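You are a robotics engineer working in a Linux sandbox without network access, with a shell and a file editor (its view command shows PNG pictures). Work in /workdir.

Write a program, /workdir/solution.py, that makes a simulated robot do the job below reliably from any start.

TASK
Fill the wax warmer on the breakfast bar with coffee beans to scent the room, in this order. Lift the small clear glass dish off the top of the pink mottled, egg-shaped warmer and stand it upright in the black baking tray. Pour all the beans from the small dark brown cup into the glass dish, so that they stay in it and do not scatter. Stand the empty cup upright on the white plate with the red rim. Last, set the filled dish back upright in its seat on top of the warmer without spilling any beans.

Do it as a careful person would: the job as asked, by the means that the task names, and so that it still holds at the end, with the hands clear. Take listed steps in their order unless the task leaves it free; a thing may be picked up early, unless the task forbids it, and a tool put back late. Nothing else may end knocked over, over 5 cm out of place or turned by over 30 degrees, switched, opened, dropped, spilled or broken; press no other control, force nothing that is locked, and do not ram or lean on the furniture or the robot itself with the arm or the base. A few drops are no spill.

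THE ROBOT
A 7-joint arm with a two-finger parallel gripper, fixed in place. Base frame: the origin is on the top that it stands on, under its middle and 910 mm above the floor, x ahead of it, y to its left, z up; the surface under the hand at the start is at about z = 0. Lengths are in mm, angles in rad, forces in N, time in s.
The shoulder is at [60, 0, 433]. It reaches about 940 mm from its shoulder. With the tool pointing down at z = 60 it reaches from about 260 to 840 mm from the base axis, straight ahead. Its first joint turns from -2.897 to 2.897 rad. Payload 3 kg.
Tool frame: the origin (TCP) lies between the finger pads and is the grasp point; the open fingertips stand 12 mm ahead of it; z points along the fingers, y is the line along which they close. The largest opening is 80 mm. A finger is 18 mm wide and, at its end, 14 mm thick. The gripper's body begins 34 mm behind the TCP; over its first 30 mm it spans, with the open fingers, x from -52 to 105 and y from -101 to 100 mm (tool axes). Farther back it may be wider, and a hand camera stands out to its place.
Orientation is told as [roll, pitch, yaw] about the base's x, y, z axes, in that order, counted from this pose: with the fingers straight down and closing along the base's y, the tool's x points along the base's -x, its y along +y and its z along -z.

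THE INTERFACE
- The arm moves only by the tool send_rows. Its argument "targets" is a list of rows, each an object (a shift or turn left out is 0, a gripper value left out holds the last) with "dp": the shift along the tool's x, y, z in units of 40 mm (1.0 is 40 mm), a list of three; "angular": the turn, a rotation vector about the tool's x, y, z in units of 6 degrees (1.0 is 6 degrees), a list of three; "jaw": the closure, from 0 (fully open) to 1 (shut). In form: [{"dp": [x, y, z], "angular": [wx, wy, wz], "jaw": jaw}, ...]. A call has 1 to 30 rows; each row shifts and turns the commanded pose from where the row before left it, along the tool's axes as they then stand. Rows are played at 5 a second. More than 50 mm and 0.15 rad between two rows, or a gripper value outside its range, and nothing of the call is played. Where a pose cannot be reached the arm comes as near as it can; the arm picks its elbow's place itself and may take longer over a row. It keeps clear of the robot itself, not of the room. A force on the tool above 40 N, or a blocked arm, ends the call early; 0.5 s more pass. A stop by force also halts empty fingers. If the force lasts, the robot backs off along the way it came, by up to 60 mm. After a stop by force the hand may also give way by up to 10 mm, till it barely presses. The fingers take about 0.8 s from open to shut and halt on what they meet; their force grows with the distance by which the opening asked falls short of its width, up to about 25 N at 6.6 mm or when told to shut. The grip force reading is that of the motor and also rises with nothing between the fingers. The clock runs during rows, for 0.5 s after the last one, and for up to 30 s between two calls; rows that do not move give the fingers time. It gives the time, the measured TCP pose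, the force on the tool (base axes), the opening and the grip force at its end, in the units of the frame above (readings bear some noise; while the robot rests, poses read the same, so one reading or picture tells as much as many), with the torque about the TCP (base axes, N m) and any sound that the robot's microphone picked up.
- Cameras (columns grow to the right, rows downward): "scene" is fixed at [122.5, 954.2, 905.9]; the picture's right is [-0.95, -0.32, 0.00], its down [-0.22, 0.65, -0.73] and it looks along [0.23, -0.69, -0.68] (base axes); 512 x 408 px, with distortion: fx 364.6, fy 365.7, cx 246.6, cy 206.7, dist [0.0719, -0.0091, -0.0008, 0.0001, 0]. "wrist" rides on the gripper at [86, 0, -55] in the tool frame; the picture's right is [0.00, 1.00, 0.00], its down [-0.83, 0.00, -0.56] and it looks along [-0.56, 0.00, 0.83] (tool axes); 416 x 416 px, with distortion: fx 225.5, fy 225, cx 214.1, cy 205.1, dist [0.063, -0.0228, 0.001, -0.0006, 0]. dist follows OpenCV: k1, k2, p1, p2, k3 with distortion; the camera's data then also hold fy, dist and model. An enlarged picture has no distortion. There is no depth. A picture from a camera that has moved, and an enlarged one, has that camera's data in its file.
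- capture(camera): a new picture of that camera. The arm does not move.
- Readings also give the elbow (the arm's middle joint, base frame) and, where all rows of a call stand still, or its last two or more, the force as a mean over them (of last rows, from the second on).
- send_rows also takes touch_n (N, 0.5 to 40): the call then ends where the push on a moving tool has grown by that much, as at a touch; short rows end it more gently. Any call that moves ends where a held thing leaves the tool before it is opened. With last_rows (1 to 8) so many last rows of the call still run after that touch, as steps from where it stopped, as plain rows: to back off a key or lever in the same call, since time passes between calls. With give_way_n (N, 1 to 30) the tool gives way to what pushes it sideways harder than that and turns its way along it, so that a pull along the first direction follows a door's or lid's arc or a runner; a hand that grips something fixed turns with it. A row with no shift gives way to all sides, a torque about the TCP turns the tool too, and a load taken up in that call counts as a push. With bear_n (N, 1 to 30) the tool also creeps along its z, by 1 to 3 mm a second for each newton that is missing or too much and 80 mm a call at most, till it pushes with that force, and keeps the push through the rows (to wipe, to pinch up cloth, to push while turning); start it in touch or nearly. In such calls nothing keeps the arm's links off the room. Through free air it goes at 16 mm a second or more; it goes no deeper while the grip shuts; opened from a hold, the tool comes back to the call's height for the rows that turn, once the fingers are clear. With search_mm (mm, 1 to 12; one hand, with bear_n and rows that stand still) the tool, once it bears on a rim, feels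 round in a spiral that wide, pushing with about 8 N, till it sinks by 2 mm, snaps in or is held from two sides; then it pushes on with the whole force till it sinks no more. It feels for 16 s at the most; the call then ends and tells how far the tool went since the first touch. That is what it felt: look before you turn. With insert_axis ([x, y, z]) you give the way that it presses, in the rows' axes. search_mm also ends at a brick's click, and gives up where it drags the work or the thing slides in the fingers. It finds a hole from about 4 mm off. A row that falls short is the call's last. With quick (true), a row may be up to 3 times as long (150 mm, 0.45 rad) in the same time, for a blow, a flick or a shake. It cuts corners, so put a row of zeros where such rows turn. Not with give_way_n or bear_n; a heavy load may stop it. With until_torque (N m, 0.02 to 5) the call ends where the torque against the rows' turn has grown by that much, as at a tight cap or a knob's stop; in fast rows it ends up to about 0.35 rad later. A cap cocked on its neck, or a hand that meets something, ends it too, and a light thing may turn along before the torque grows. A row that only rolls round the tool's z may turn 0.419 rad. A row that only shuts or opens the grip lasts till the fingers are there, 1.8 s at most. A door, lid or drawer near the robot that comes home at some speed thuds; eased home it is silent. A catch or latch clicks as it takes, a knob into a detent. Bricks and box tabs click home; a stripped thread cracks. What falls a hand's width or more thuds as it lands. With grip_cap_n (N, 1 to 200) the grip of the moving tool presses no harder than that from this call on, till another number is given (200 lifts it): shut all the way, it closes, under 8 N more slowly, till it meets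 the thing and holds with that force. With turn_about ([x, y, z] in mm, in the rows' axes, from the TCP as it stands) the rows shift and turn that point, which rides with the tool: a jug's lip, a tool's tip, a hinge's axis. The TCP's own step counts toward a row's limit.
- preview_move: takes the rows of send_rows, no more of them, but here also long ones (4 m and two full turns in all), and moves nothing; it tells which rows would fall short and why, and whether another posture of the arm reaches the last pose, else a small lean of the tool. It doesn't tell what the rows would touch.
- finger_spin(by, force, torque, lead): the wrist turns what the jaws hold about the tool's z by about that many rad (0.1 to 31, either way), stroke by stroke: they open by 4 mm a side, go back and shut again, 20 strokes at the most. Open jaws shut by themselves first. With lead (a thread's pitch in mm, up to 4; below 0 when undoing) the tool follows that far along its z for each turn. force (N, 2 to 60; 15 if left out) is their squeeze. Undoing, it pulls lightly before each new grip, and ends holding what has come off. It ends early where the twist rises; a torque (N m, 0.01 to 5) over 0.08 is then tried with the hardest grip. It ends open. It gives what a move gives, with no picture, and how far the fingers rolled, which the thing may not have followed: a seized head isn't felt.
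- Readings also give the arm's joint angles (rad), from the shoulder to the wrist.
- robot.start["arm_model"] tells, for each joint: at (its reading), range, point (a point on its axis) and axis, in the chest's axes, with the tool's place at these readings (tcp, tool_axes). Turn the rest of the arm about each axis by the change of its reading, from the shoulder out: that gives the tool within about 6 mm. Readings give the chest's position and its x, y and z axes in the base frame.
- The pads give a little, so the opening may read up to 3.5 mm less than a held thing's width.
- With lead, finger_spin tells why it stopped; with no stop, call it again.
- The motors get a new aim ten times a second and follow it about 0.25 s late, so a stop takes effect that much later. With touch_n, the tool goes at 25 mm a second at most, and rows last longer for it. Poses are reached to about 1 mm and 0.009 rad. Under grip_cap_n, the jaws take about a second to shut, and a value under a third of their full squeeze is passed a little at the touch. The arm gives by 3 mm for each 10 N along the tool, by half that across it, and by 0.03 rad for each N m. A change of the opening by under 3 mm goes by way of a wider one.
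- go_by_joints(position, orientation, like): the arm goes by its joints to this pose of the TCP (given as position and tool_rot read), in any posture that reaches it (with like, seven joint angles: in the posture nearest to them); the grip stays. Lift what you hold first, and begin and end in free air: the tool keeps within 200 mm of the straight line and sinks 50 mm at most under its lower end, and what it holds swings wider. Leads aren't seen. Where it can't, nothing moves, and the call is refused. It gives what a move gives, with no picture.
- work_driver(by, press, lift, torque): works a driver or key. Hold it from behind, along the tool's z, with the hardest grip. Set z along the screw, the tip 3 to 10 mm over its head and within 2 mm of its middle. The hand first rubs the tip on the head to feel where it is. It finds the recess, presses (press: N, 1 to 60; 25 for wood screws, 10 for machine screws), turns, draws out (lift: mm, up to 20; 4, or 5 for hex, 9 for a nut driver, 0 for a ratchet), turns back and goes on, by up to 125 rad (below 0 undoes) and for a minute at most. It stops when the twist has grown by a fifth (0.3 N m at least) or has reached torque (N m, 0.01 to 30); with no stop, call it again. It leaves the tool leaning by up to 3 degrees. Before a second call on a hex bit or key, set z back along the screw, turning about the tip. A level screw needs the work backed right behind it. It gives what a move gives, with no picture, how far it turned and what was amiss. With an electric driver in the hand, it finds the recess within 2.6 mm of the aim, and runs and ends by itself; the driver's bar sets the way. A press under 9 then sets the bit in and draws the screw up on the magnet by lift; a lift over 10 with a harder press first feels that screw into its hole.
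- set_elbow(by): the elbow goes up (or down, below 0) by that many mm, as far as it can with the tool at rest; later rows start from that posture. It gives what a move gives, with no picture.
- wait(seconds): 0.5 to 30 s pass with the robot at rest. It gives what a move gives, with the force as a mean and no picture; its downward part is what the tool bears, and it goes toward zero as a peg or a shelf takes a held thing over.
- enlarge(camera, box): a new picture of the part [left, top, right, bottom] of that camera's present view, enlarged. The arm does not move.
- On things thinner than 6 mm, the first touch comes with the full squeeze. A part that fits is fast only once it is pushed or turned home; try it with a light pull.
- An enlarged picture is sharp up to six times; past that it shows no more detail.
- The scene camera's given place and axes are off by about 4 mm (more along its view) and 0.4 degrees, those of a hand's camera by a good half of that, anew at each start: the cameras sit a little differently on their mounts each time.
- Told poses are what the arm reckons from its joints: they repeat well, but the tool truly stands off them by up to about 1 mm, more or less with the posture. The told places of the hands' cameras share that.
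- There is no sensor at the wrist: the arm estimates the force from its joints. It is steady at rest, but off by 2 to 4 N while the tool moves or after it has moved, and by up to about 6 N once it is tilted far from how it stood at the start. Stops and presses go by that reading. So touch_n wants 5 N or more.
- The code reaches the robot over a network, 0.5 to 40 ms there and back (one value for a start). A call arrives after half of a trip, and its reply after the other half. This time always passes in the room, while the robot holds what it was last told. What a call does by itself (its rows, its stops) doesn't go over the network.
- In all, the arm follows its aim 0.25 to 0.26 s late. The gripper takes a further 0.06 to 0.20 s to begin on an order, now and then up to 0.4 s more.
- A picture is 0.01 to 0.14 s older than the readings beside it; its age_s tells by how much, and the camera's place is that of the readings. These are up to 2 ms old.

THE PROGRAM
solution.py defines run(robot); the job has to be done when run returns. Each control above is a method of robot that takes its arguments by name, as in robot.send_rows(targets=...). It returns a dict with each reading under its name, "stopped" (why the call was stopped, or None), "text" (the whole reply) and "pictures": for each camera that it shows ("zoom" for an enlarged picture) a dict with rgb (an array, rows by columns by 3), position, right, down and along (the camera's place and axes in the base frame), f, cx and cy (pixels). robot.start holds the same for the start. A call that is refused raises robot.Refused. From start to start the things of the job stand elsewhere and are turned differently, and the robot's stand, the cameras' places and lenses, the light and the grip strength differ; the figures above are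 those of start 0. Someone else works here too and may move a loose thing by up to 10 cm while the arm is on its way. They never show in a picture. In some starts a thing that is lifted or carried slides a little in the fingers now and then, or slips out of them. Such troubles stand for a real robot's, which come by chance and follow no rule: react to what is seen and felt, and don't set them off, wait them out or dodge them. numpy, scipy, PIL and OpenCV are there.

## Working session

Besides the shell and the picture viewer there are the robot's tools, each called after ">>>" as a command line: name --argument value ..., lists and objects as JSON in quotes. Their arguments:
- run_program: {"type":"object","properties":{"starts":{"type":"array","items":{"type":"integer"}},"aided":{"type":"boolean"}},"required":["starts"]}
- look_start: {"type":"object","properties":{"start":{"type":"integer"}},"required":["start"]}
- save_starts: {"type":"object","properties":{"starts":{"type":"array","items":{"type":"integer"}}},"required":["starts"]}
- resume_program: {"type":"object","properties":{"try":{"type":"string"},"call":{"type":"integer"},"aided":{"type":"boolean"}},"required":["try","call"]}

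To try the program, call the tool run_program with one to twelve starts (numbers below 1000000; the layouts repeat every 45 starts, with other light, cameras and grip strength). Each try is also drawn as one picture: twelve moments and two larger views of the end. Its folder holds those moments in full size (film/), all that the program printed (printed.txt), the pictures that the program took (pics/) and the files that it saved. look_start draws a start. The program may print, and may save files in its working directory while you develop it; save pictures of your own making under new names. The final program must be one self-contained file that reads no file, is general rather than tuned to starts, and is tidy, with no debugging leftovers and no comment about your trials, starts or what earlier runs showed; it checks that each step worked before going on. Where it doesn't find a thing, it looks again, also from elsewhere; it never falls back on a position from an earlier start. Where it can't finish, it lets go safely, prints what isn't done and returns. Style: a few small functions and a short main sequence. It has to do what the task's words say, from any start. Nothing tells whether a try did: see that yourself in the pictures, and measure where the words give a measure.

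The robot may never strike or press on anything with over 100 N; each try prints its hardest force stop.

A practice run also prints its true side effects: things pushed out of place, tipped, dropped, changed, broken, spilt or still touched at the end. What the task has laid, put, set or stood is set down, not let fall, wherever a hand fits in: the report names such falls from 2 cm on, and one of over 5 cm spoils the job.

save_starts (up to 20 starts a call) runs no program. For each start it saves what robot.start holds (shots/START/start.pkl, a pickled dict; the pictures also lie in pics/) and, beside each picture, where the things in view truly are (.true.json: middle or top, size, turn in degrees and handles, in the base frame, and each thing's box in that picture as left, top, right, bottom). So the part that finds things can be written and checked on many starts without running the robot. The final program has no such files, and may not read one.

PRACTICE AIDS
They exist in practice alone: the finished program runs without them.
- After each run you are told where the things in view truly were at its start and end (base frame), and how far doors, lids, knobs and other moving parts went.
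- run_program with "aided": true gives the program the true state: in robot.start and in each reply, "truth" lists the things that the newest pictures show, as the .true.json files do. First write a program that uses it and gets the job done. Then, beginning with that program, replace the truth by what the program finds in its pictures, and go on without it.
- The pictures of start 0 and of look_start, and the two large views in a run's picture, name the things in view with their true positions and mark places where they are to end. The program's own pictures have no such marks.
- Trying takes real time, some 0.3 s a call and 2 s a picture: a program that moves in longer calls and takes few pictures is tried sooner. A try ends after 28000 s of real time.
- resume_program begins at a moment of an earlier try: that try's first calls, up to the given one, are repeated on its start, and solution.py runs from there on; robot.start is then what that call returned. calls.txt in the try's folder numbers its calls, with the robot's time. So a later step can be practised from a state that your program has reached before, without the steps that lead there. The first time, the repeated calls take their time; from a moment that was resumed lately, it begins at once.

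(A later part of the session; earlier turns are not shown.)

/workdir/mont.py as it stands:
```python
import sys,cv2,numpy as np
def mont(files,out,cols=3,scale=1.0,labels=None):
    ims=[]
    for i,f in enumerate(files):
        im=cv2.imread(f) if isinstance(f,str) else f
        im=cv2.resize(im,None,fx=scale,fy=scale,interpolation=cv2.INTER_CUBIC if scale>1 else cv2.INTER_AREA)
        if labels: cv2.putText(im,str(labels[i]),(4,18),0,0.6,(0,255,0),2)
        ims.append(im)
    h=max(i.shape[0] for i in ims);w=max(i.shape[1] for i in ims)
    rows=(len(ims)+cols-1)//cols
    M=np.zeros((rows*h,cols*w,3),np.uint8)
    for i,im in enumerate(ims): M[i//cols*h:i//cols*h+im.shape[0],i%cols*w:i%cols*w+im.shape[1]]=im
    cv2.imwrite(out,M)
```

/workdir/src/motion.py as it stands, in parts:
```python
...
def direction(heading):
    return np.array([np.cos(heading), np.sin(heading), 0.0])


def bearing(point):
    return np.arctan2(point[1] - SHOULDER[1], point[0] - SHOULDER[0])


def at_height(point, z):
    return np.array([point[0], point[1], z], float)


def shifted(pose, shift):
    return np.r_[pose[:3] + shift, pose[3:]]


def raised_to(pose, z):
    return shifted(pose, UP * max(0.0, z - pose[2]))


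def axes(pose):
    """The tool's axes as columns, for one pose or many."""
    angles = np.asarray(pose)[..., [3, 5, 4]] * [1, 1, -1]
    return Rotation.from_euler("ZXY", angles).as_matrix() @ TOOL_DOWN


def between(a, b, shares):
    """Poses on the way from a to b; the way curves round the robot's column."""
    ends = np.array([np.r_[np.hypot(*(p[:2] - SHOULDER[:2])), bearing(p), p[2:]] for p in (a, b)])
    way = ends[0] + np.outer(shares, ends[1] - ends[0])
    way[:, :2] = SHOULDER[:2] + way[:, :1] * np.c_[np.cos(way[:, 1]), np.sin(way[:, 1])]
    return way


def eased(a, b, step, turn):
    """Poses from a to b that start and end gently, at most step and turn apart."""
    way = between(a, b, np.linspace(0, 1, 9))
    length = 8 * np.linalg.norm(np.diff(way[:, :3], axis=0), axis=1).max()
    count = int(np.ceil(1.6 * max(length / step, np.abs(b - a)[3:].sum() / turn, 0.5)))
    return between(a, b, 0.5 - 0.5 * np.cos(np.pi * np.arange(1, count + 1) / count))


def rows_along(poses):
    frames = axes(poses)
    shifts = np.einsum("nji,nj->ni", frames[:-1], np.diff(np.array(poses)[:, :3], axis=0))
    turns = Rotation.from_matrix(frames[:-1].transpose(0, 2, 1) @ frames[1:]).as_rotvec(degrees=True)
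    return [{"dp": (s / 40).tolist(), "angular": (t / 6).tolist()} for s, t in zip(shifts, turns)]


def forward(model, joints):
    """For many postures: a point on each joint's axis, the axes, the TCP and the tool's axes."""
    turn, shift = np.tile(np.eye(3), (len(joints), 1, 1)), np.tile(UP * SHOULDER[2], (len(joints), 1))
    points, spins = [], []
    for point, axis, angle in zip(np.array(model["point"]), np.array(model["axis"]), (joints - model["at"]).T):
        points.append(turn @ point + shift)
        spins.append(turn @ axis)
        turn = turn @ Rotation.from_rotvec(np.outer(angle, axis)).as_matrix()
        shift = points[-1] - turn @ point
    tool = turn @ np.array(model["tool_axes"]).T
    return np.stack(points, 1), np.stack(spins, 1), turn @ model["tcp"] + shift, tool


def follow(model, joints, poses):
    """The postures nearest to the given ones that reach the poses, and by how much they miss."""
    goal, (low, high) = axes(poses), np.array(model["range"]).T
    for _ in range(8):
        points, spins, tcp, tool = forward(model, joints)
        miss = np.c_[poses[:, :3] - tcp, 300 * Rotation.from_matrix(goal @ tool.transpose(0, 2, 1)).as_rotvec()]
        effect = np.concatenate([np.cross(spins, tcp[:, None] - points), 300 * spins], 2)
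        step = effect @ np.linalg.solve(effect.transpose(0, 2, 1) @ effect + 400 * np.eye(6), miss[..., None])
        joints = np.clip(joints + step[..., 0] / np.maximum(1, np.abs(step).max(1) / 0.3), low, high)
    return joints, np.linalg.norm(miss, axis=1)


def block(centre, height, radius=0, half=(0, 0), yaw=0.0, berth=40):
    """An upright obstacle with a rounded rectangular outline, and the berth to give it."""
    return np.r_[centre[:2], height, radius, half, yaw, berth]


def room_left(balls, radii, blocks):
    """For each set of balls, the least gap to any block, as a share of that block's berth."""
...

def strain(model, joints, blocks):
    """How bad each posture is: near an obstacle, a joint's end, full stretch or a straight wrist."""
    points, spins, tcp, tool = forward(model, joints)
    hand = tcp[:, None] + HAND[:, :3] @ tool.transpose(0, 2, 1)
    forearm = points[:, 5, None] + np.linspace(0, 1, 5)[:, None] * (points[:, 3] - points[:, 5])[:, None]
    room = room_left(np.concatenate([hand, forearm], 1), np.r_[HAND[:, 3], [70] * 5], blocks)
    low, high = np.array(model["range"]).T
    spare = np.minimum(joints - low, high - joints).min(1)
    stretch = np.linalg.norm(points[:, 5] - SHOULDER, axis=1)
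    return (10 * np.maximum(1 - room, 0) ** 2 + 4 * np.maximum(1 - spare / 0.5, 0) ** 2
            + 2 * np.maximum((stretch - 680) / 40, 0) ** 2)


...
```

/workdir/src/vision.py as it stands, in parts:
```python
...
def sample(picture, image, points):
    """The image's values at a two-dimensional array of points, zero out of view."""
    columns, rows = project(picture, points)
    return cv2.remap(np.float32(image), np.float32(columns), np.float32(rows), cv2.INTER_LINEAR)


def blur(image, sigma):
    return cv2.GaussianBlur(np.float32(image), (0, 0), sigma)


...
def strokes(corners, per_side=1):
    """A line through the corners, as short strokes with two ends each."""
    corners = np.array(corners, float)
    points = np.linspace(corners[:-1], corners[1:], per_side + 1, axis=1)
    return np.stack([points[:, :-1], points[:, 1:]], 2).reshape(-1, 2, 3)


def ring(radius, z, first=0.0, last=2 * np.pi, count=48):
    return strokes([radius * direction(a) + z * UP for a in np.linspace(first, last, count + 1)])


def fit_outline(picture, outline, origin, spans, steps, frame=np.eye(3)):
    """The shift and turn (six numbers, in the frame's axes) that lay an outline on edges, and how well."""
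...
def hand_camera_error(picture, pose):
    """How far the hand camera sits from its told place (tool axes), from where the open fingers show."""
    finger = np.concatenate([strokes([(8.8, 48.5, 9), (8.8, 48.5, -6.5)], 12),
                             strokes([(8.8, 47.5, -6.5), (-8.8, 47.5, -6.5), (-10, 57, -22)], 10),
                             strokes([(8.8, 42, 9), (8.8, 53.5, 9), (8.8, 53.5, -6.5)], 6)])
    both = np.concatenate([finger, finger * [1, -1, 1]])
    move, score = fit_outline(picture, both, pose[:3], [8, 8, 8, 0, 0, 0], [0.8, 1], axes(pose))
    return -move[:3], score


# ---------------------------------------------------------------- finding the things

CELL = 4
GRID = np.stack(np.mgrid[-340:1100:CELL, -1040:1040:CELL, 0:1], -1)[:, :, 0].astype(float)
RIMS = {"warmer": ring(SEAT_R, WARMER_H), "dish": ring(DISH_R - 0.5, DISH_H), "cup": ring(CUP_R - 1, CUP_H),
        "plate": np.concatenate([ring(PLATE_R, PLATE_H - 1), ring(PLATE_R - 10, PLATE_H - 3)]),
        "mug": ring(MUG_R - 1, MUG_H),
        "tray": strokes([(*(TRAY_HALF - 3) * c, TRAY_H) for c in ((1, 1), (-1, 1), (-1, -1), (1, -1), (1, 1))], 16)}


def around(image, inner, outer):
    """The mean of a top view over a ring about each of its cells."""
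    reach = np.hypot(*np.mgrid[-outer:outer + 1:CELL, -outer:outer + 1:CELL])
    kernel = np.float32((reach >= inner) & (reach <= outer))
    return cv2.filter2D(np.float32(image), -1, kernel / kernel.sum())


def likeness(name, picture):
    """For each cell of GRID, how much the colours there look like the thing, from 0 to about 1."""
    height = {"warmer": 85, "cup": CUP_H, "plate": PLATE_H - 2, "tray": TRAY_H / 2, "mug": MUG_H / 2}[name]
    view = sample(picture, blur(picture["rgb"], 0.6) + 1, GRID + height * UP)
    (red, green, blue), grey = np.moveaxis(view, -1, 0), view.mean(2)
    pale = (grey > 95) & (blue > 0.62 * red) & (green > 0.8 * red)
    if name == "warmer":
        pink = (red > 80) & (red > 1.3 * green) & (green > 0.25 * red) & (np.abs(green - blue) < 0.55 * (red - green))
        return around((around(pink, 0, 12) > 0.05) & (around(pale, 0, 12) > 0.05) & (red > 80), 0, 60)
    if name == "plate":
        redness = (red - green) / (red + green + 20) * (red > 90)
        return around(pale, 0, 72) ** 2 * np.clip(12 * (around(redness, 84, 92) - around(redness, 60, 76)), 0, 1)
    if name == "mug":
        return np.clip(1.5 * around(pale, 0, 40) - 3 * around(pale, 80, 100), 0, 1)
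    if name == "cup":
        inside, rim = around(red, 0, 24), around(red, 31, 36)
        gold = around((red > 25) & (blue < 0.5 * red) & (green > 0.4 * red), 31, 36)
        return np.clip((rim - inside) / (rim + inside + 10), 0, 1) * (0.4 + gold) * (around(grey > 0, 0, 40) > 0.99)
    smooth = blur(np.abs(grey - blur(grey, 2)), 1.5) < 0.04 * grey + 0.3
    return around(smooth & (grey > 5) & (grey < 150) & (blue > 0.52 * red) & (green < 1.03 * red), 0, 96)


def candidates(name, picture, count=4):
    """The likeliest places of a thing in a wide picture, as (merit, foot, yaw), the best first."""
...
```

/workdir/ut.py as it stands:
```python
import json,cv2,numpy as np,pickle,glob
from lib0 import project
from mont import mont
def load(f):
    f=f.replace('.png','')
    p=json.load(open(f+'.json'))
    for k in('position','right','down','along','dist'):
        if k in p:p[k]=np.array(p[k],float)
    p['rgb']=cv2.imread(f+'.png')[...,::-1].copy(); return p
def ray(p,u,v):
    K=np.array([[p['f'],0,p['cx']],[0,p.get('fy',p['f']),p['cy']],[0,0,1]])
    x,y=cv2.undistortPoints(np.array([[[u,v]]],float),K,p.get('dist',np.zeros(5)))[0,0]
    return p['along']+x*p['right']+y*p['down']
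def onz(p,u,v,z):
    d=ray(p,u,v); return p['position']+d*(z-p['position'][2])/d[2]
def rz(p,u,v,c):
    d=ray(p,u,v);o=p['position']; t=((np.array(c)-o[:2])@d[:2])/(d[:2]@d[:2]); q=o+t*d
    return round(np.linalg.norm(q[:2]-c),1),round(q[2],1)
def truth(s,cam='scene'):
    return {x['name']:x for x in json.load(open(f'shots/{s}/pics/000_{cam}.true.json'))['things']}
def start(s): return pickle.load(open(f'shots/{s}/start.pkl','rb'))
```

View /workdir/v/a.png

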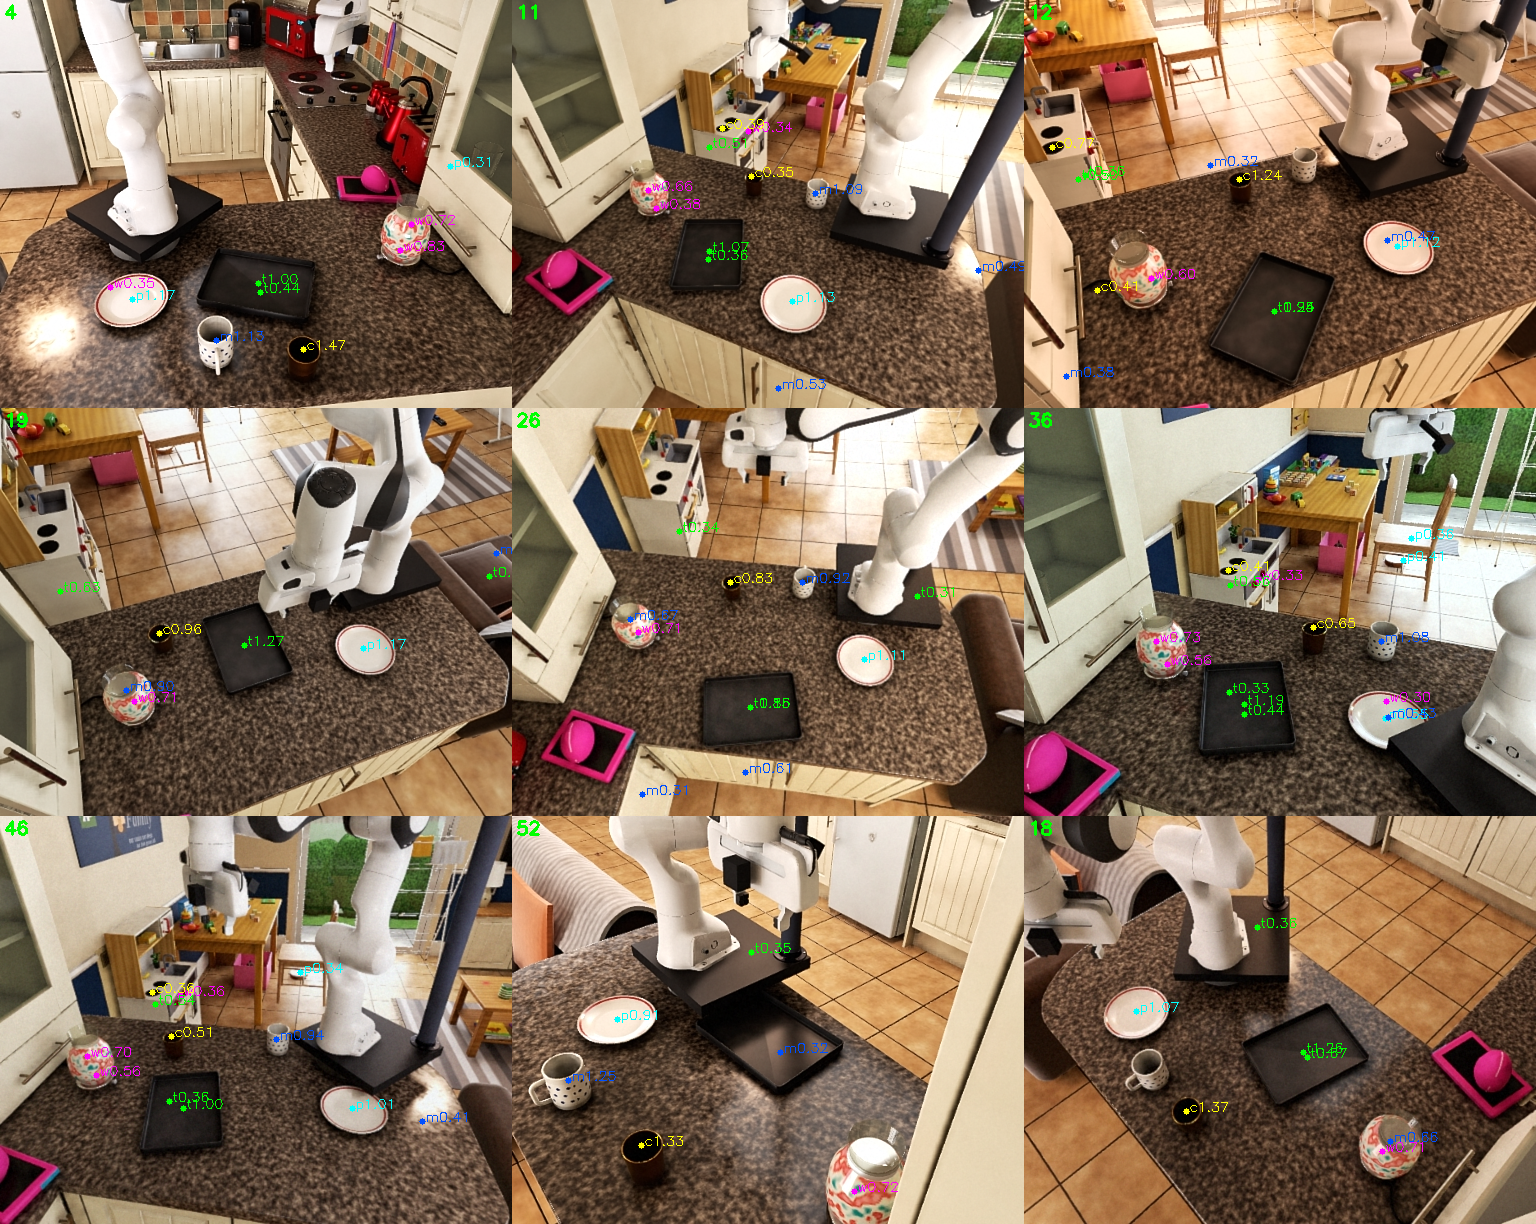

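```bash
cd /workdir; cat > src/head.py <<'E'
"""Fill the wax warmer's glass dish with the coffee beans from the brown cup.

Lengths are in mm and angles in rad, in the robot's base frame. A thing's place is its foot,
the middle of its underside. A pose is [x, y, z, heading, tilt, roll]: the fingers lean by tilt
from straight down toward the heading, hand camera underneath, and roll about the heading.
A grip is the pose of the hand on an upright thing that stands at the origin.
"""
import cv2
import numpy as np
from scipy.spatial.transform import Rotation

UP = np.array([0.0, 0.0, 1.0])

# Radii and heights of the things.
WARMER_R, WARMER_H, SEAT_R = 70, 165, 40
DISH_R, DISH_H = 43, 40
CUP_R, CUP_H, CUP_FOOT_R = 35, 75, 30.5
PLATE_R, PLATE_H, PLATE_FLOOR = 95, 24, 9
TRAY_HALF, TRAY_H, TRAY_FLOOR = np.array([150, 110]), 25, 4
MUG_R, MUG_H = 39, 92

# The robot: its shoulder, its stand, and balls (x, y, z, radius in the tool frame) that cover its hand.
SHOULDER = np.array([60.0, 0.0, 433.0])
STAND, STAND_HALF, STAND_H = np.array([-22, 47]), np.array([175, 175]), 100
TOOL_DOWN = np.diag([-1.0, 1.0, -1.0])
HAND = [(0, y, z, r) for y in (-80, -40, 0, 40, 80) for z, r in ((-58, 26), (-110, 36))] + [
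    (92, 0, -70, 19), (60, 0, -84, 12), (-40, 0, -61, 16), (-40, 0, -76, 16),
    (0, 0, -150, 48), (0, 0, -200, 52), (0, 0, -250, 52)]
FINGERS = [(0, y, -5, 18) for y in (-45, -15, 15, 45)]

# The dish is wider than the jaws, so its flared wall is pinched. The cup is held from
# behind and above, so that it pours away from the hand with its lip low over the dish.
DISH_GRIPS = [np.array([0, side * 40.5, DISH_H - 11, 0, tilt, -side * 0.105])
              for side in (1, -1) for tilt in np.radians([-45, -30, -15, 0, 12, 22])]
CUP_GRIP = np.array([-2, 0, CUP_H - 11, 0, np.radians(45), 0])
OPENING = {"dish": 26, "cup": 80}
HEADINGS = np.radians(np.arange(-120, 226, 15))


class Failed(Exception):
    """A step of the job did not work."""

E
python3 - <<'E'
s=open('/workdir/src/motion.py').read()
a=s.index('def strain(')
s=s[:a]+'''def strain(model, joints, balls, blocks):
    """How bad each posture is: near an obstacle, a joint's end or full stretch."""
    points, _, tcp, tool = forward(model, joints)
    hand = tcp[:, None] + balls[:, :3] @ tool.transpose(0, 2, 1)
    forearm = np.linspace(points[:, 5], points[:, 3], 5, axis=1)
    room = room_left(np.concatenate([hand, forearm], 1), np.r_[balls[:, 3], [70] * 5], blocks)
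    low, high = np.array(model["range"]).T
    spare = np.minimum(joints - low, high - joints).min(1)
    stretch = np.linalg.norm(points[:, 5] - SHOULDER, axis=1)
    return (TOUCHING * np.maximum(1 - room, 0) ** 2 + 3 * np.maximum(1 - spare / 0.5, 0) ** 2
            + 2 * np.maximum((stretch - 680) / 40, 0) ** 2)


def route_costs(model, joints, routes, balls, blocks):
    """Plays equally long routes on the arm's model, with the balls of each leg, and rates their worst moments."""
    joints, worst, travel = np.tile(joints, (len(routes), 1)), 0, 0
    for leg, leg_balls in enumerate(balls):
        change = np.abs(routes[:, leg + 1] - routes[:, leg]).max(0)
        count = int(np.ceil(max(change[:3].max() / 40, change[3:].max() / 0.25, 1)))
        ways = np.array([between(r[leg], r[leg + 1], np.arange(1, count + 1) / count) for r in routes])
        for poses in ways.transpose(1, 0, 2):
            before, (joints, miss) = joints, follow(model, joints, poses)
            now = strain(model, joints, np.array(leg_balls, float), blocks) + 2 * miss
            worst = np.maximum(worst, now) if leg else now
            travel = travel + np.linalg.norm(joints - before, axis=1) * (0.03 + 0.1 * np.minimum(now, 2))
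    return worst + travel

'''
s=s.replace('''def between(a''','''def leaning(heading, lean):
    """The axes of a thing that leans toward a heading."""
    return Rotation.from_euler("ZY", [heading, lean]).as_matrix()


def grip_pose(grip, place, heading, lean=0.0, point=(0, 0, 0)):
    """The pose in which the gripped thing has its foot, or another point of it, at the place."""
    return np.r_[place + leaning(heading, lean) @ (grip[:3] - point), heading, grip[4] - lean, grip[5]]


def between(a''').replace('for _ in range(8):','for _ in range(6):')
s=s.replace('''def forward(''','''# ---------------------------------------------------------------- the arm's model

TOUCHING = 10  # the cost of a route on which the arm would touch something


def forward(''')
open('/workdir/src/motion.py','w').write(s)

s=open('/workdir/src/vision.py').read()
a=s.index('# ---------------------------------------------------------------- finding')
s=s[:a].replace('''    move, score = fit_outline(picture, both, pose[:3], [8, 8, 8, 0, 0, 0], [0.8, 1], axes(pose))
    return -move[:3], score''','''    move, _ = fit_outline(picture, both, pose[:3], [9, 9, 9, 0, 0, 0], [0.8, 1], axes(pose))
    return -move[:3]''')+'''# ---------------------------------------------------------------- finding the things

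CELL = 4
GRID = np.stack(np.mgrid[-340:1100:CELL, -1040:1040:CELL, 0:1], -1)[:, :, 0].astype(float)
SHAPES = {  # each thing's rims, and the (radius, height) along its side
    "warmer": (ring(SEAT_R, WARMER_H), []),
    "dish": (ring(DISH_R - 0.5, DISH_H), []),
    "cup": (ring(CUP_R - 1, CUP_H), []),
    "plate": (np.concatenate([ring(PLATE_R, PLATE_H - 1), ring(PLATE_R - 10, PLATE_H - 3)]), []),
    "mug": (ring(MUG_R - 1, MUG_H), []),
    "tray": (strokes([(*(TRAY_HALF - 3) * c, TRAY_H) for c in ((1, 1), (-1, 1), (-1, -1), (1, -1), (1, 1))], 16), [])}
RIMS = {k: v[0] for k, v in SHAPES.items()}
HELD_OUTLINES = {
    "dish": np.concatenate([RIMS["dish"], ring(40, 12, 1.6, 4.7, 16), ring(27, 0, 1.6, 4.7, 16)]),
    "cup": np.concatenate([ring(CUP_R, CUP_H, 2.0, 4.28, 24), ring(CUP_FOOT_R, 0, 2.0, 4.28, 24)] + [
        strokes([CUP_FOOT_R * direction(a), CUP_R * direction(a) + CUP_H * UP], 16) for a in (1.9, -1.9)])}


def around(image, inner, outer):
    """The mean of a top view over a ring about each of its cells."""
    reach = np.hypot(*np.mgrid[-outer:outer + 1:CELL, -outer:outer + 1:CELL])
    kernel = np.float32((reach >= inner) & (reach <= outer))
    return cv2.filter2D(np.float32(image), -1, kernel / kernel.sum())


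def likeness(name, picture):
    """For each cell of GRID, how much the colours there look like the thing, from 0 to about 1."""
    height = {"warmer": 85, "cup": CUP_H, "plate": PLATE_H - 2, "tray": TRAY_H / 2, "mug": MUG_H - 20}[name]
    view = sample(picture, blur(picture["rgb"], 0.6) + 1, GRID + height * UP)
    (red, green, blue), grey = np.moveaxis(view, -1, 0), view.mean(2)
    pale = (grey > 95) & (blue > 0.62 * red) & (green > 0.8 * red)
    if name == "warmer":
        pink = (red > 80) & (red > 1.3 * green) & (green > 0.25 * red) & (np.abs(green - blue) < 0.55 * (red - green))
        return 2 * blur((around(pink, 0, 12) > 0.05) & (around(pale, 0, 12) > 0.05) & (red > 80), 12)
    if name == "plate":
        redness = (red - green) / (red + green + 20) * (red > 90)
        return around(pale, 0, 72) ** 2 * np.clip(12 * (around(redness, 84, 92) - around(redness, 60, 76)), 0, 1)
    if name == "mug":
        spotted = around(pale & (cv2.erode(grey, np.ones((5, 5))) < 0.7 * grey), 0, 48)
        return np.clip(2.5 * spotted - 1.5 * around(pale, 84, 104), 0, 1)
    if name == "cup":
        inside, rim = around(red, 0, 24), around(red, 31, 36)
        gold = around((red > 25) & (blue < 0.5 * red) & (green > 0.4 * red), 31, 36)
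        return np.clip((rim - inside) / (rim + inside + 10), 0, 1) * (0.3 + gold) * (around(grey > 0, 0, 40) > 0.99)
    smooth = blur(np.abs(grey - blur(grey, 2)), 1.5) < 0.04 * grey + 0.3
    return around(smooth & (grey > 5) & (grey < 150) & (blue > 0.52 * red) & (green < 1.1 * red), 0, 96)


def sighting(name, picture, foot, reach, step):
    """How well the thing's rim shows within reach of a foot, and at which foot and yaw."""
    spans = [reach, reach, 0, 0, 0, np.pi / 2 * (name == "tray")]
    move, score = fit_outline(picture, RIMS[name], foot, spans, [6 if name == "tray" else step, 0.06])
    return score, foot + move[:3], move[5]


def search(name, pictures, taken):
    """The foot and yaw at which most pictures agree on the thing, away from the taken places, or None."""
    likes = np.array([cv2.dilate(likeness(name, picture), np.ones((5, 5))) for picture in pictures])
    total = blur(likes.sum(0), 2) * (np.abs(GRID[..., :2] - STAND) > STAND_HALF).any(2)
    for place in taken:
        total[np.linalg.norm(GRID[..., :2] - place[:2], axis=2) < 110] = 0
    found, most = None, 0.3
    for _ in range(3):
        cell = np.unravel_index(total.argmax(), total.shape)
        total[np.linalg.norm(GRID - GRID[cell], axis=2) < 110] = 0
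        seen = [(like[cell], *sighting(name, picture, GRID[cell], 48, 2))
                for like, picture in zip(likes, pictures) if like[cell] > 0.15]
        merits = [like * score for like, score, _, _ in seen]
        for _, _, foot, yaw in seen:
            support = sum(merit * np.exp(-np.sum((other[2] - foot) ** 2) / 30 ** 2) for merit, other in zip(merits, seen))
            if support > most:
                found, most = (foot, yaw), support
    return found


def wall_behind(warmer, pictures):
    """The cupboard behind the warmer as a block, from where its pale front meets the dark counter."""
    facings, gaps = (a.reshape(-1, 1) for a in np.meshgrid(np.arange(-1, 1, 0.04) + bearing(warmer), np.arange(120, 300, 6)))
    along, contrast = np.arange(-220, 221, 10), 0
    for picture in pictures:
        front, back = (sample(picture, picture["rgb"].mean(2) + 10, warmer + np.stack(
            [(gaps + d) * np.cos(facings) - along * np.sin(facings),
             (gaps + d) * np.sin(facings) + along * np.cos(facings), 0 * (gaps + along)], 2)) for d in (-15, 15))
        contrast = contrast + (np.clip(np.log((back + 1) / (front + 1)), -1, 1) * (front * back > 0)).mean(1)
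    facing, gap = facings[contrast.argmax(), 0], gaps[contrast.argmax(), 0]
    handles, depth = 40, 200
    return block(warmer + (gap - handles + depth) * direction(facing), 2000, half=(depth, 300), yaw=facing)

'''
s=s.replace('''SHAPES = {  # each thing's rims, and the (radius, height) along its side
    "warmer": (ring(SEAT_R, WARMER_H), []),
    "dish": (ring(DISH_R - 0.5, DISH_H), []),
    "cup": (ring(CUP_R - 1, CUP_H), []),
    "plate": (np.concatenate([ring(PLATE_R, PLATE_H - 1), ring(PLATE_R - 10, PLATE_H - 3)]), []),
    "mug": (ring(MUG_R - 1, MUG_H), []),
    "tray": (strokes([(*(TRAY_HALF - 3) * c, TRAY_H) for c in ((1, 1), (-1, 1), (-1, -1), (1, -1), (1, 1))], 16), [])}
RIMS = {k: v[0] for k, v in SHAPES.items()}''','''RIMS = {
    "warmer": ring(SEAT_R, WARMER_H),
    "dish": ring(DISH_R - 0.5, DISH_H),
    "cup": ring(CUP_R - 1, CUP_H),
    "plate": np.concatenate([ring(PLATE_R, PLATE_H - 1), ring(PLATE_R - 10, PLATE_H - 3)]),
    "mug": ring(MUG_R - 1, MUG_H),
    "tray": strokes([(*(TRAY_HALF - 3) * c, TRAY_H) for c in ((1, 1), (-1, 1), (-1, -1), (1, -1), (1, 1))], 16)}''')
open('/workdir/src/vision.py','w').write(s)
E
cat > src/arm.py <<'E'

# ---------------------------------------------------------------- the robot and the counter

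class Arm:
    """The robot, with its pose and with the thing that it holds and the grip on it."""

    def __init__(self, robot):
        self.robot, self.held, self.grip = robot, None, None
        self._note(robot.start, np.zeros(6))
        self.camera_error = hand_camera_error(robot.start["pictures"]["wrist"], self.pose)

    def _note(self, reply, aim):
        angles = Rotation.from_euler("xyz", reply["tool_rot"]).as_euler("ZXY")[[0, 2, 1]] * [1, -1, 1]
        angles += 2 * np.pi * np.round((aim[3:] - angles) / (2 * np.pi))
        self.reading, self.pose = reply, np.r_[reply["position"], angles]

    def picture(self, camera="wrist"):
        picture = self.robot.capture(camera=camera)["pictures"][camera]
        error = axes(self.pose) @ self.camera_error if camera == "wrist" else 0
        return dict(picture, position=picture["position"] + error)

    def jaws(self, opening):
        """Opens or shuts the fingers and gives the width that they reach."""
        self._note(self.robot.send_rows(targets=[{"jaw": 1 - opening / 80}]), self.pose)
        return self.reading["gripper_width"]

    def play(self, poses, **options):
        """Moves through poses, one a row, and tells why the arm stopped early, if it did."""
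        for first in range(0, len(poses), 30):
            part = poses[first:first + 30]
            self._note(self.robot.send_rows(targets=rows_along([self.pose, *part]), **options), part[len(part) // 2])
            if self.held and self.reading["gripper_width"] < 1:
                lost, self.held = self.held, None
                raise Failed(f"the {lost} slipped out of the fingers")
            if self.reading["stopped"]:
                return self.reading["stopped"]
        return None

    def go(self, *route, step=45, **options):
        """Moves from pose to pose, by at most step mm a row."""
        for pose in route:
            if np.abs((pose - self.pose) * [1, 1, 1, 80, 80, 80]).max() > 1:
                stopped = self.play(eased(self.pose, pose, step, 0.13), **options)
                if stopped or np.linalg.norm(self.pose[:3] - pose[:3]) > 8:
                    raise Failed(f"the hand did not get through ({stopped or 'out of reach'})")

    def reaches(self, route):
        shares = np.linspace(0, 1, 30 // len(route) + 1)[1:]
        poses = np.concatenate([[self.pose]] + [between(a, b, shares) for a, b in zip([self.pose, *route], route)])
        return "would fall short" not in self.robot.preview_move(targets=rows_along(poses))["text"]

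    def load(self):
        """Balls that cover the fingers and what they hold."""
        if not self.held:
            return FINGERS
        centres = [20 * direction(a) + z * UP for a in np.arange(4) * np.pi / 2 for z in (20, self.grip[2] - 8)]
        return FINGERS + [(*(centre - self.grip[:3]) @ axes(self.grip), 23) for centre in centres]

    def begin(self, routes, blocks, dislikes=0):
        """Picks the safest of the routes, travels to its first pose and gives its index."""
        heights = (0, 150, 270, 380)
        whole = np.array([[self.pose, raised_to(self.pose, z), raised_to(route[0], z), *route]
                          for z in heights for route in routes])
        balls = [HAND + self.load()] * 3 + [HAND] * (len(routes[0]) - 1)
        costs = route_costs(self.robot.start["arm_model"], self.reading["joint angles"], whole, balls, blocks)
        for index in np.argsort((costs.reshape(len(heights), -1) + dislikes).ravel())[:24]:
            if costs[index] < TOUCHING and self.reaches(whole[index, 1:]):
                self.go(*whole[index, 1:4])
                return index % len(routes)
        raise Failed("the arm has no clear way")


class Counter:
    """Where the things were last seen."""

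    def __init__(self):
        self.feet, self.yaws, self.wall = {}, {}, None

    def seat(self):
        return self.feet["warmer"] + WARMER_H * UP

    def blocks(self, *without):
        sizes = {"warmer": (WARMER_H - 10, WARMER_R, 20), "dish": (DISH_H, DISH_R, 15), "cup": (CUP_H, CUP_R, 30),
                 "plate": (PLATE_H, PLATE_R, 10), "mug": (MUG_H, 2 * MUG_R, 25), "tray": (TRAY_H, 0, 8)}
        blocks = [block(STAND, 0, 5000, berth=15), block(STAND, STAND_H, half=STAND_HALF, berth=20),
                  block(SHOULDER, 480, 85, berth=25)] + ([] if self.wall is None else [self.wall])
        for name in self.feet.keys() - without:
            (height, radius, berth), foot = sizes[name], self.feet[name]
            blocks.append(block(foot, foot[2] + height, radius, TRAY_HALF * (name == "tray"), self.yaws[name], berth))
        return blocks

E
cat > src/gather.py <<'E'
import json
def view_pose(point, heading, tilt, distance):
    pose = np.array([0, 0, 0, heading, tilt, 0.0])
    return shifted(pose, point - axes(pose) @ ([86, 0, -55] + distance * np.array([-0.33, 0, 0.94])))
def run(robot):
    a=Arm(robot);c=Counter();print('camerr',a.camera_error)
    t={x['name']:x for x in robot.start['truth']}
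    for n,k in(('warmer','wax dish'),('tray','baking tray'),('cup','coffee bean cup'),('plate','side plate')):
        c.feet[n]=at_height(t[k]['centre'],0);c.yaws[n]=np.radians(t[k]['yaw'])
    W=c.feet['warmer'];y=c.yaws['warmer']
    c.feet['mug']=W+281*direction(y)-570*direction(y+np.pi/2);c.yaws['mug']=0;c.feet['dish']=c.seat();c.yaws['dish']=0
    c.wall=block(W+330*direction(y+np.pi/2),2000,half=(300,200),yaw=y)
    log=[]
    def pic(tag,cam='wrist'):
        r=robot.capture(camera=cam);log.append({'tag':tag,'pose':a.pose.tolist(),'truth':r['truth']})
    for b in(-1.1,0,1.1):
        a.go(np.r_[SHOULDER[:2]+350*direction(b)[:2],500,b,-.15,0]);pic('survey')
    pic('survey','scene')
    for n,z,dist in(('dish',40,150),('cup',75,180),('plate',24,300)):
        o=[(h+bearing(c.feet[n]),tl) for h in HEADINGS for tl in(-.75,-.33,0,.3)]
        try:
            i=a.begin([[view_pose(c.feet[n]+z*UP,h,tl,dist)] for h,tl in o],c.blocks(),[2*abs(tl+.33) for h,tl in o]);pic(n)
        except Failed as e: print(n,e)
    json.dump(log,open('log.json','w'))
E
cat src/head.py src/motion.py src/vision.py src/arm.py src/gather.py > solution.py
```

```text
(no output)
```

>>> run_program --starts '[2,5,11,15,19,31,36,52]' --aided true

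```text
start 2: the program ran to its end; ended at 33 s after 19 calls; force stops 0; side effects: none; picture: runs/007_start2/film.png
truly, at the start (base frame, mm): wax dish middle [190.0, 370.0, 185.0], turned 0.0 degrees; baking tray middle [307.0, -20.0, 13.0], turned 173.0 degrees; coffee bean cup middle [537.0, 124.0, 38.0], turned -162.0 degrees; side plate middle [197.0, -329.0, 12.0], turned -71.0 degrees; glazed cupboard door middle [178.0, 549.0, 697.0], turned to 0.0 degrees (shut 0.0, open 100.0)
truly, at the end (base frame, mm): wax dish middle [190.0, 370.0, 185.0], turned 0.0 degrees; baking tray middle [307.0, -20.0, 13.0], turned 173.0 degrees; coffee bean cup middle [537.0, 124.0, 38.0], turned -162.0 degrees; side plate middle [197.0, -329.0, 12.0], turned -71.0 degrees; spotted mug middle [488.0, -200.0, 46.0], turned 0.0 degrees
truly, parts that move: glazed cupboard door turns from 0 (shut) to 100 (open) degrees: 0 at the start, 0 to 0 on the way, 0 at the end; wax warmer button slides from 0 (shut) to 3 (open) mm: -0 at the start, -0 to -0 on the way, -0 at the end; odds and ends drawer slides from 0 (shut) to 220 (open) mm: 0 at the start, 0 to 0 on the way, 0 at the end
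camerr [-1.8  0.2  3.1]

start 5: the program ran to its end; ended at 28 s after 19 calls; force stops 0; side effects: none; picture: runs/007_start5/film.png
truly, at the start (base frame, mm): wax dish middle [820.0, 260.0, 185.0], turned -90.0 degrees; baking tray middle [561.0, 423.0, 13.0], turned -172.0 degrees; coffee bean cup middle [646.0, 87.0, 38.0], turned 126.0 degrees; side plate middle [224.0, 394.0, 12.0], turned 52.0 degrees
truly, at the end (base frame, mm): wax dish middle [820.0, 260.0, 185.0], turned -90.0 degrees; baking tray middle [561.0, 423.0, 13.0], turned -172.0 degrees; coffee bean cup middle [646.0, 87.0, 38.0], turned 126.0 degrees; side plate middle [224.0, 394.0, 12.0], turned 52.0 degrees
truly, parts that move: wax warmer button slides from 0 (shut) to 3 (open) mm: -0 at the start, -0 to -0 on the way, -0 at the end; odds and ends drawer slides from 0 (shut) to 220 (open) mm: 0 at the start, 0 to 0 on the way, 0 at the end
camerr [ 1.9  1.  -1. ]

start 11: the program ran to its end; ended at 30 s after 18 calls; force stops 0; side effects: none; picture: runs/007_start11/film.png
truly, at the start (base frame, mm): wax dish middle [820.0, 260.0, 185.0], turned -90.0 degrees; baking tray middle [511.0, 375.0, 13.0], turned 113.0 degrees; coffee bean cup middle [506.0, 7.0, 38.0], turned 128.0 degrees; side plate middle [188.0, 462.0, 12.0], turned 46.0 degrees
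truly, at the end (base frame, mm): wax dish middle [820.0, 260.0, 185.0], turned -90.0 degrees; baking tray middle [511.0, 375.0, 13.0], turned 113.0 degrees; coffee bean cup middle [506.0, 7.0, 38.0], turned 128.0 degrees; side plate middle [188.0, 462.0, 12.0], turned 46.0 degrees
truly, parts that move: wax warmer button slides from 0 (shut) to 3 (open) mm: -0 at the start, -0 to -0 on the way, -0 at the end; odds and ends drawer slides from 0 (shut) to 220 (open) mm: 0 at the start, 0 to 0 on the way, 0 at the end
camerr [-1.5  0.6  4.4]

start 15: the program ran to its end; ended at 32 s after 19 calls; force stops 0; side effects: none; picture: runs/007_start15/film.png
truly, at the start (base frame, mm): wax dish middle [750.0, 552.0, 185.0], turned -45.0 degrees; baking tray middle [493.0, 344.0, 13.0], turned 54.0 degrees; coffee bean cup middle [897.0, 210.0, 38.0], turned -172.0 degrees; side plate middle [257.0, 139.0, 12.0], turned 103.0 degrees
truly, at the end (base frame, mm): wax dish middle [750.0, 552.0, 185.0], turned -45.0 degrees; baking tray middle [493.0, 344.0, 13.0], turned 54.0 degrees; coffee bean cup middle [897.0, 210.0, 38.0], turned -172.0 degrees; side plate middle [257.0, 139.0, 12.0], turned 103.0 degrees; spotted mug middle [557.0, -62.0, 46.0], turned -45.0 degrees
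truly, parts that move: wax warmer button slides from 0 (shut) to 3 (open) mm: -0 at the start, -0 to -0 on the way, -0 at the end; odds and ends drawer slides from 0 (shut) to 220 (open) mm: 0 at the start, 0 to 0 on the way, 0 at the end
camerr [-2.1  3.3 -0.3]

start 19: the program ran to its end; ended at 39 s after 20 calls; force stops 0; side effects: none; picture: runs/007_start19/film.png
truly, at the start (base frame, mm): wax dish middle [210.0, -870.0, 185.0], turned 180.0 degrees; baking tray middle [115.0, -491.0, 13.0], turned -179.0 degrees; coffee bean cup middle [14.0, -748.0, 38.0], turned 46.0 degrees; side plate middle [265.0, -127.0, 12.0], turned -16.0 degrees
truly, at the end (base frame, mm): wax dish middle [210.0, -870.0, 185.0], turned 180.0 degrees; baking tray middle [115.0, -491.0, 13.0], turned -179.0 degrees; coffee bean cup middle [14.0, -748.0, 38.0], turned 46.0 degrees; side plate middle [265.0, -127.0, 12.0], turned -16.0 degrees
truly, parts that move: odds and ends drawer slides from 0 (shut) to 220 (open) mm: 0 at the start, 0 to 0 on the way, 0 at the end; wax warmer button slides from 0 (shut) to 3 (open) mm: -0 at the start, -0 to -0 on the way, -0 at the end
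camerr [-4.4  1.7  0.9]

start 31: the program ran to its end; ended at 31 s after 18 calls; force stops 0; side effects: none; picture: runs/007_start31/film.png
truly, at the start (base frame, mm): wax dish middle [643.0, 375.0, 185.0], turned -45.0 degrees; baking tray middle [451.0, 92.0, 13.0], turned -131.0 degrees; coffee bean cup middle [686.0, 7.0, 38.0], turned 71.0 degrees; side plate middle [164.0, -228.0, 12.0], turned 101.0 degrees
truly, at the end (base frame, mm): wax dish middle [643.0, 375.0, 185.0], turned -45.0 degrees; baking tray middle [451.0, 92.0, 13.0], turned -131.0 degrees; coffee bean cup middle [686.0, 7.0, 38.0], turned 71.0 degrees; side plate middle [164.0, -228.0, 12.0], turned 101.0 degrees; spotted mug middle [451.0, -239.0, 46.0], turned -45.0 degrees
truly, parts that move: wax warmer button slides from 0 (shut) to 3 (open) mm: -0 at the start, -0 to -0 on the way, -0 at the end; odds and ends drawer slides from 0 (shut) to 220 (open) mm: 0 at the start, 0 to 0 on the way, 0 at the end
camerr [-2.3  1.7 -1.1]

start 36: the program ran to its end; ended at 26 s after 18 calls; force stops 0; side effects: none; picture: runs/007_start36/film.png
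truly, at the start (base frame, mm): wax dish middle [679.0, 552.0, 185.0], turned -45.0 degrees; baking tray middle [454.0, 405.0, 13.0], turned -22.0 degrees; coffee bean cup middle [585.0, 119.0, 38.0], turned 121.0 degrees; side plate middle [242.0, 122.0, 12.0], turned -179.0 degrees
truly, at the end (base frame, mm): wax dish middle [679.0, 552.0, 185.0], turned -45.0 degrees; baking tray middle [454.0, 405.0, 13.0], turned -22.0 degrees; side plate middle [242.0, 122.0, 12.0], turned -179.0 degrees; spotted mug middle [487.0, -62.0, 46.0], turned -45.0 degrees
truly, parts that move: wax warmer button slides from 0 (shut) to 3 (open) mm: -0 at the start, -0 to -0 on the way, -0 at the end; odds and ends drawer slides from 0 (shut) to 220 (open) mm: 0 at the start, 0 to 0 on the way, 0 at the end
camerr [0.4 1.  0.2]

start 52: the program ran to its end; ended at 32 s after 18 calls; force stops 0; side effects: none; picture: runs/007_start52/film.png
truly, at the start (base frame, mm): wax dish middle [190.0, 770.0, 185.0], turned 0.0 degrees; baking tray middle [25.0, 313.0, 13.0], turned -85.0 degrees; coffee bean cup middle [434.0, 463.0, 38.0], turned -168.0 degrees; side plate middle [286.0, 41.0, 12.0], turned -67.0 degrees
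truly, at the end (base frame, mm): wax dish middle [190.0, 770.0, 185.0], turned 0.0 degrees; baking tray middle [25.0, 313.0, 13.0], turned -85.0 degrees; coffee bean cup middle [434.0, 463.0, 38.0], turned -168.0 degrees; side plate middle [286.0, 41.0, 12.0], turned -67.0 degrees; spotted mug middle [488.0, 200.0, 46.0], turned 0.0 degrees
truly, parts that move: wax warmer button slides from 0 (shut) to 3 (open) mm: -0 at the start, -0 to -0 on the way, -0 at the end; odds and ends drawer slides from 0 (shut) to 220 (open) mm: 0 at the start, 0 to 0 on the way, 0 at the end
camerr [ 3.2  1.8 -5.2]
```

```bash
cd /workdir; cat > tg.py <<'E'
exec(open('src/head.py').read()+open('src/motion.py').read()+open('src/vision.py').read())
from ut import truth,start,load,mont
import glob,json,time
ims=[]
for s in [2,5,11,15,19,31,36,52]:
    d=start(s);t=truth(s);D=f'runs/007_start{s}/'
    pose=np.r_[d['position'],Rotation.from_euler("xyz", d["tool_rot"]).as_euler("ZXY")[[0, 2, 1]] * [1, -1, 1]]
    e=hand_camera_error(d['pictures']['wrist'],pose)
    log=json.load(open(D+'log.json'));P=[load(f) for f in sorted(glob.glob(D+'pics/*.png'))]
    for l,p in zip(log,P[2:]):
        if p['rgb'].shape[0]==416: p['position']=p['position']+axes(np.array(l['pose']))@e
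    W=at_height(t['wax dish']['centre'],0);yaw=np.radians(t['wax dish']['yaw'])
    T={'warmer':W,'plate':t['side plate']['centre'],'tray':t['baking tray']['centre'],'cup':t['coffee bean cup']['centre'],'mug':W+281*direction(yaw)-570*direction(yaw+np.pi/2)}
    taken=[];o=f'{s}: ';t0=time.time()
    for n in T:
        r=search(n,P[:6],taken)
        if r: taken.append(r[0])
        o+=f'{n} {(r[0]-T[n])[:2].round() if r else None} '
    w=wall_behind(W,P[:6]);o+=f' wall {np.degrees(w[6]-yaw):.0f} {np.linalg.norm(w[:2]-W[:2])-160:.0f} t{time.time()-t0:.0f}\n     '
    for l,p in list(zip(log,P[2:]))[4:]:
        for n in([l['tag']]+['warmer']*(l['tag']=='dish')):
            f=W+165*UP if n=='dish' else at_height(T[n],0)
            sc,ft,_=sighting(n,p,f+[10,10,0],110,1.5);o+=f'{n} {sc:.2f} {(ft-f)[:2].round(1)} '
    print(o);ims+=[P[6]['rgb'][...,::-1]]
mont(ims,'v/a.png',4,.9)
E
python3 tg.py
```

```text
2: warmer [-33.  66.] plate [ 1. -2.] tray [0. 0.] cup [ 4. -2.] mug [0. 1.]  wall 89 180 t5
     dish 0.50 [ 0.8 -0.3] warmer 0.51 [-0.5 -0.5] cup 0.70 [ 0.1 -0.1] plate 0.64 [-1.1  1.4] 
5: warmer [ 19. -16.] plate [ 5. -2.] tray [ 3. -3.] cup [-4. -4.] mug [ 6. -6.]  wall 88 186 t5
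     dish 0.54 [-1.1  1.2] warmer 0.48 [-0.3  1. ] cup 0.63 [-0.3  1.2] plate 0.64 [1.2 1. ] 
11: warmer [-70.  38.] plate [ 5. -6.] tray [ 0. -2.] cup [ 2. -6.] mug [ 1. -9.]  wall 93 180 t5
     dish 0.38 [-4.4 -0.7] warmer 0.45 [-1.8 -1.8] cup 0.65 [-2.   1.6] plate 0.67 [-2.4 -0.7] 
15: warmer [-3.  6.] plate [-2.  2.] tray [1. 1.] cup [-3.  2.] mug [-14.   1.]  wall 88 180 t5
     dish 0.48 [-2.8 -2.6] warmer 0.46 [-3.1 -2.6] cup 0.66 [-2.4 -1.2] plate 0.71 [-1.8  1. ] 
19: warmer [4. 0.] plate [ 0. -1.] tray [12. -4.] cup [15. -1.] mug [-3. -0.]  wall -272 168 t4
     dish 0.52 [-0.9  0.4] warmer 0.53 [0.4 0.4] cup 0.74 [0.1 0.4] plate 0.64 [-0.1  0.4] 
31: warmer [-0.  1.] plate [ 5. -3.] tray [-1. -1.] cup [-1.  0.] mug [-3.  1.]  wall 92 174 t6
     dish 0.52 [-0.9  1.4] warmer 0.44 [-1.4  1.9] cup 0.68 [-0.7  1.9] plate 0.64 [-1.2  0.8] 
36: warmer [10. -1.] plate [2. 2.] tray [1. 3.] cup [-0. -3.] mug [ 5. -0.]  wall 91 192 t6
     dish 0.47 [-0.3 -1.8] warmer 0.46 [-0.7 -0.5] cup 0.68 [0.4 0.4] plate 0.69 [ 0.1 -0.3] 
52: warmer [-13.  -8.] plate [-13. -16.] tray [-15. -10.] cup [-0. -2.] mug [5. 2.]  wall 87 186 t5
     dish 0.51 [ 1.9 -0.5] warmer 0.50 [ 0.6 -0.7] cup 0.67 [ 1.4 -0.5] plate 0.67 [ 1.6 -0.7] 
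```

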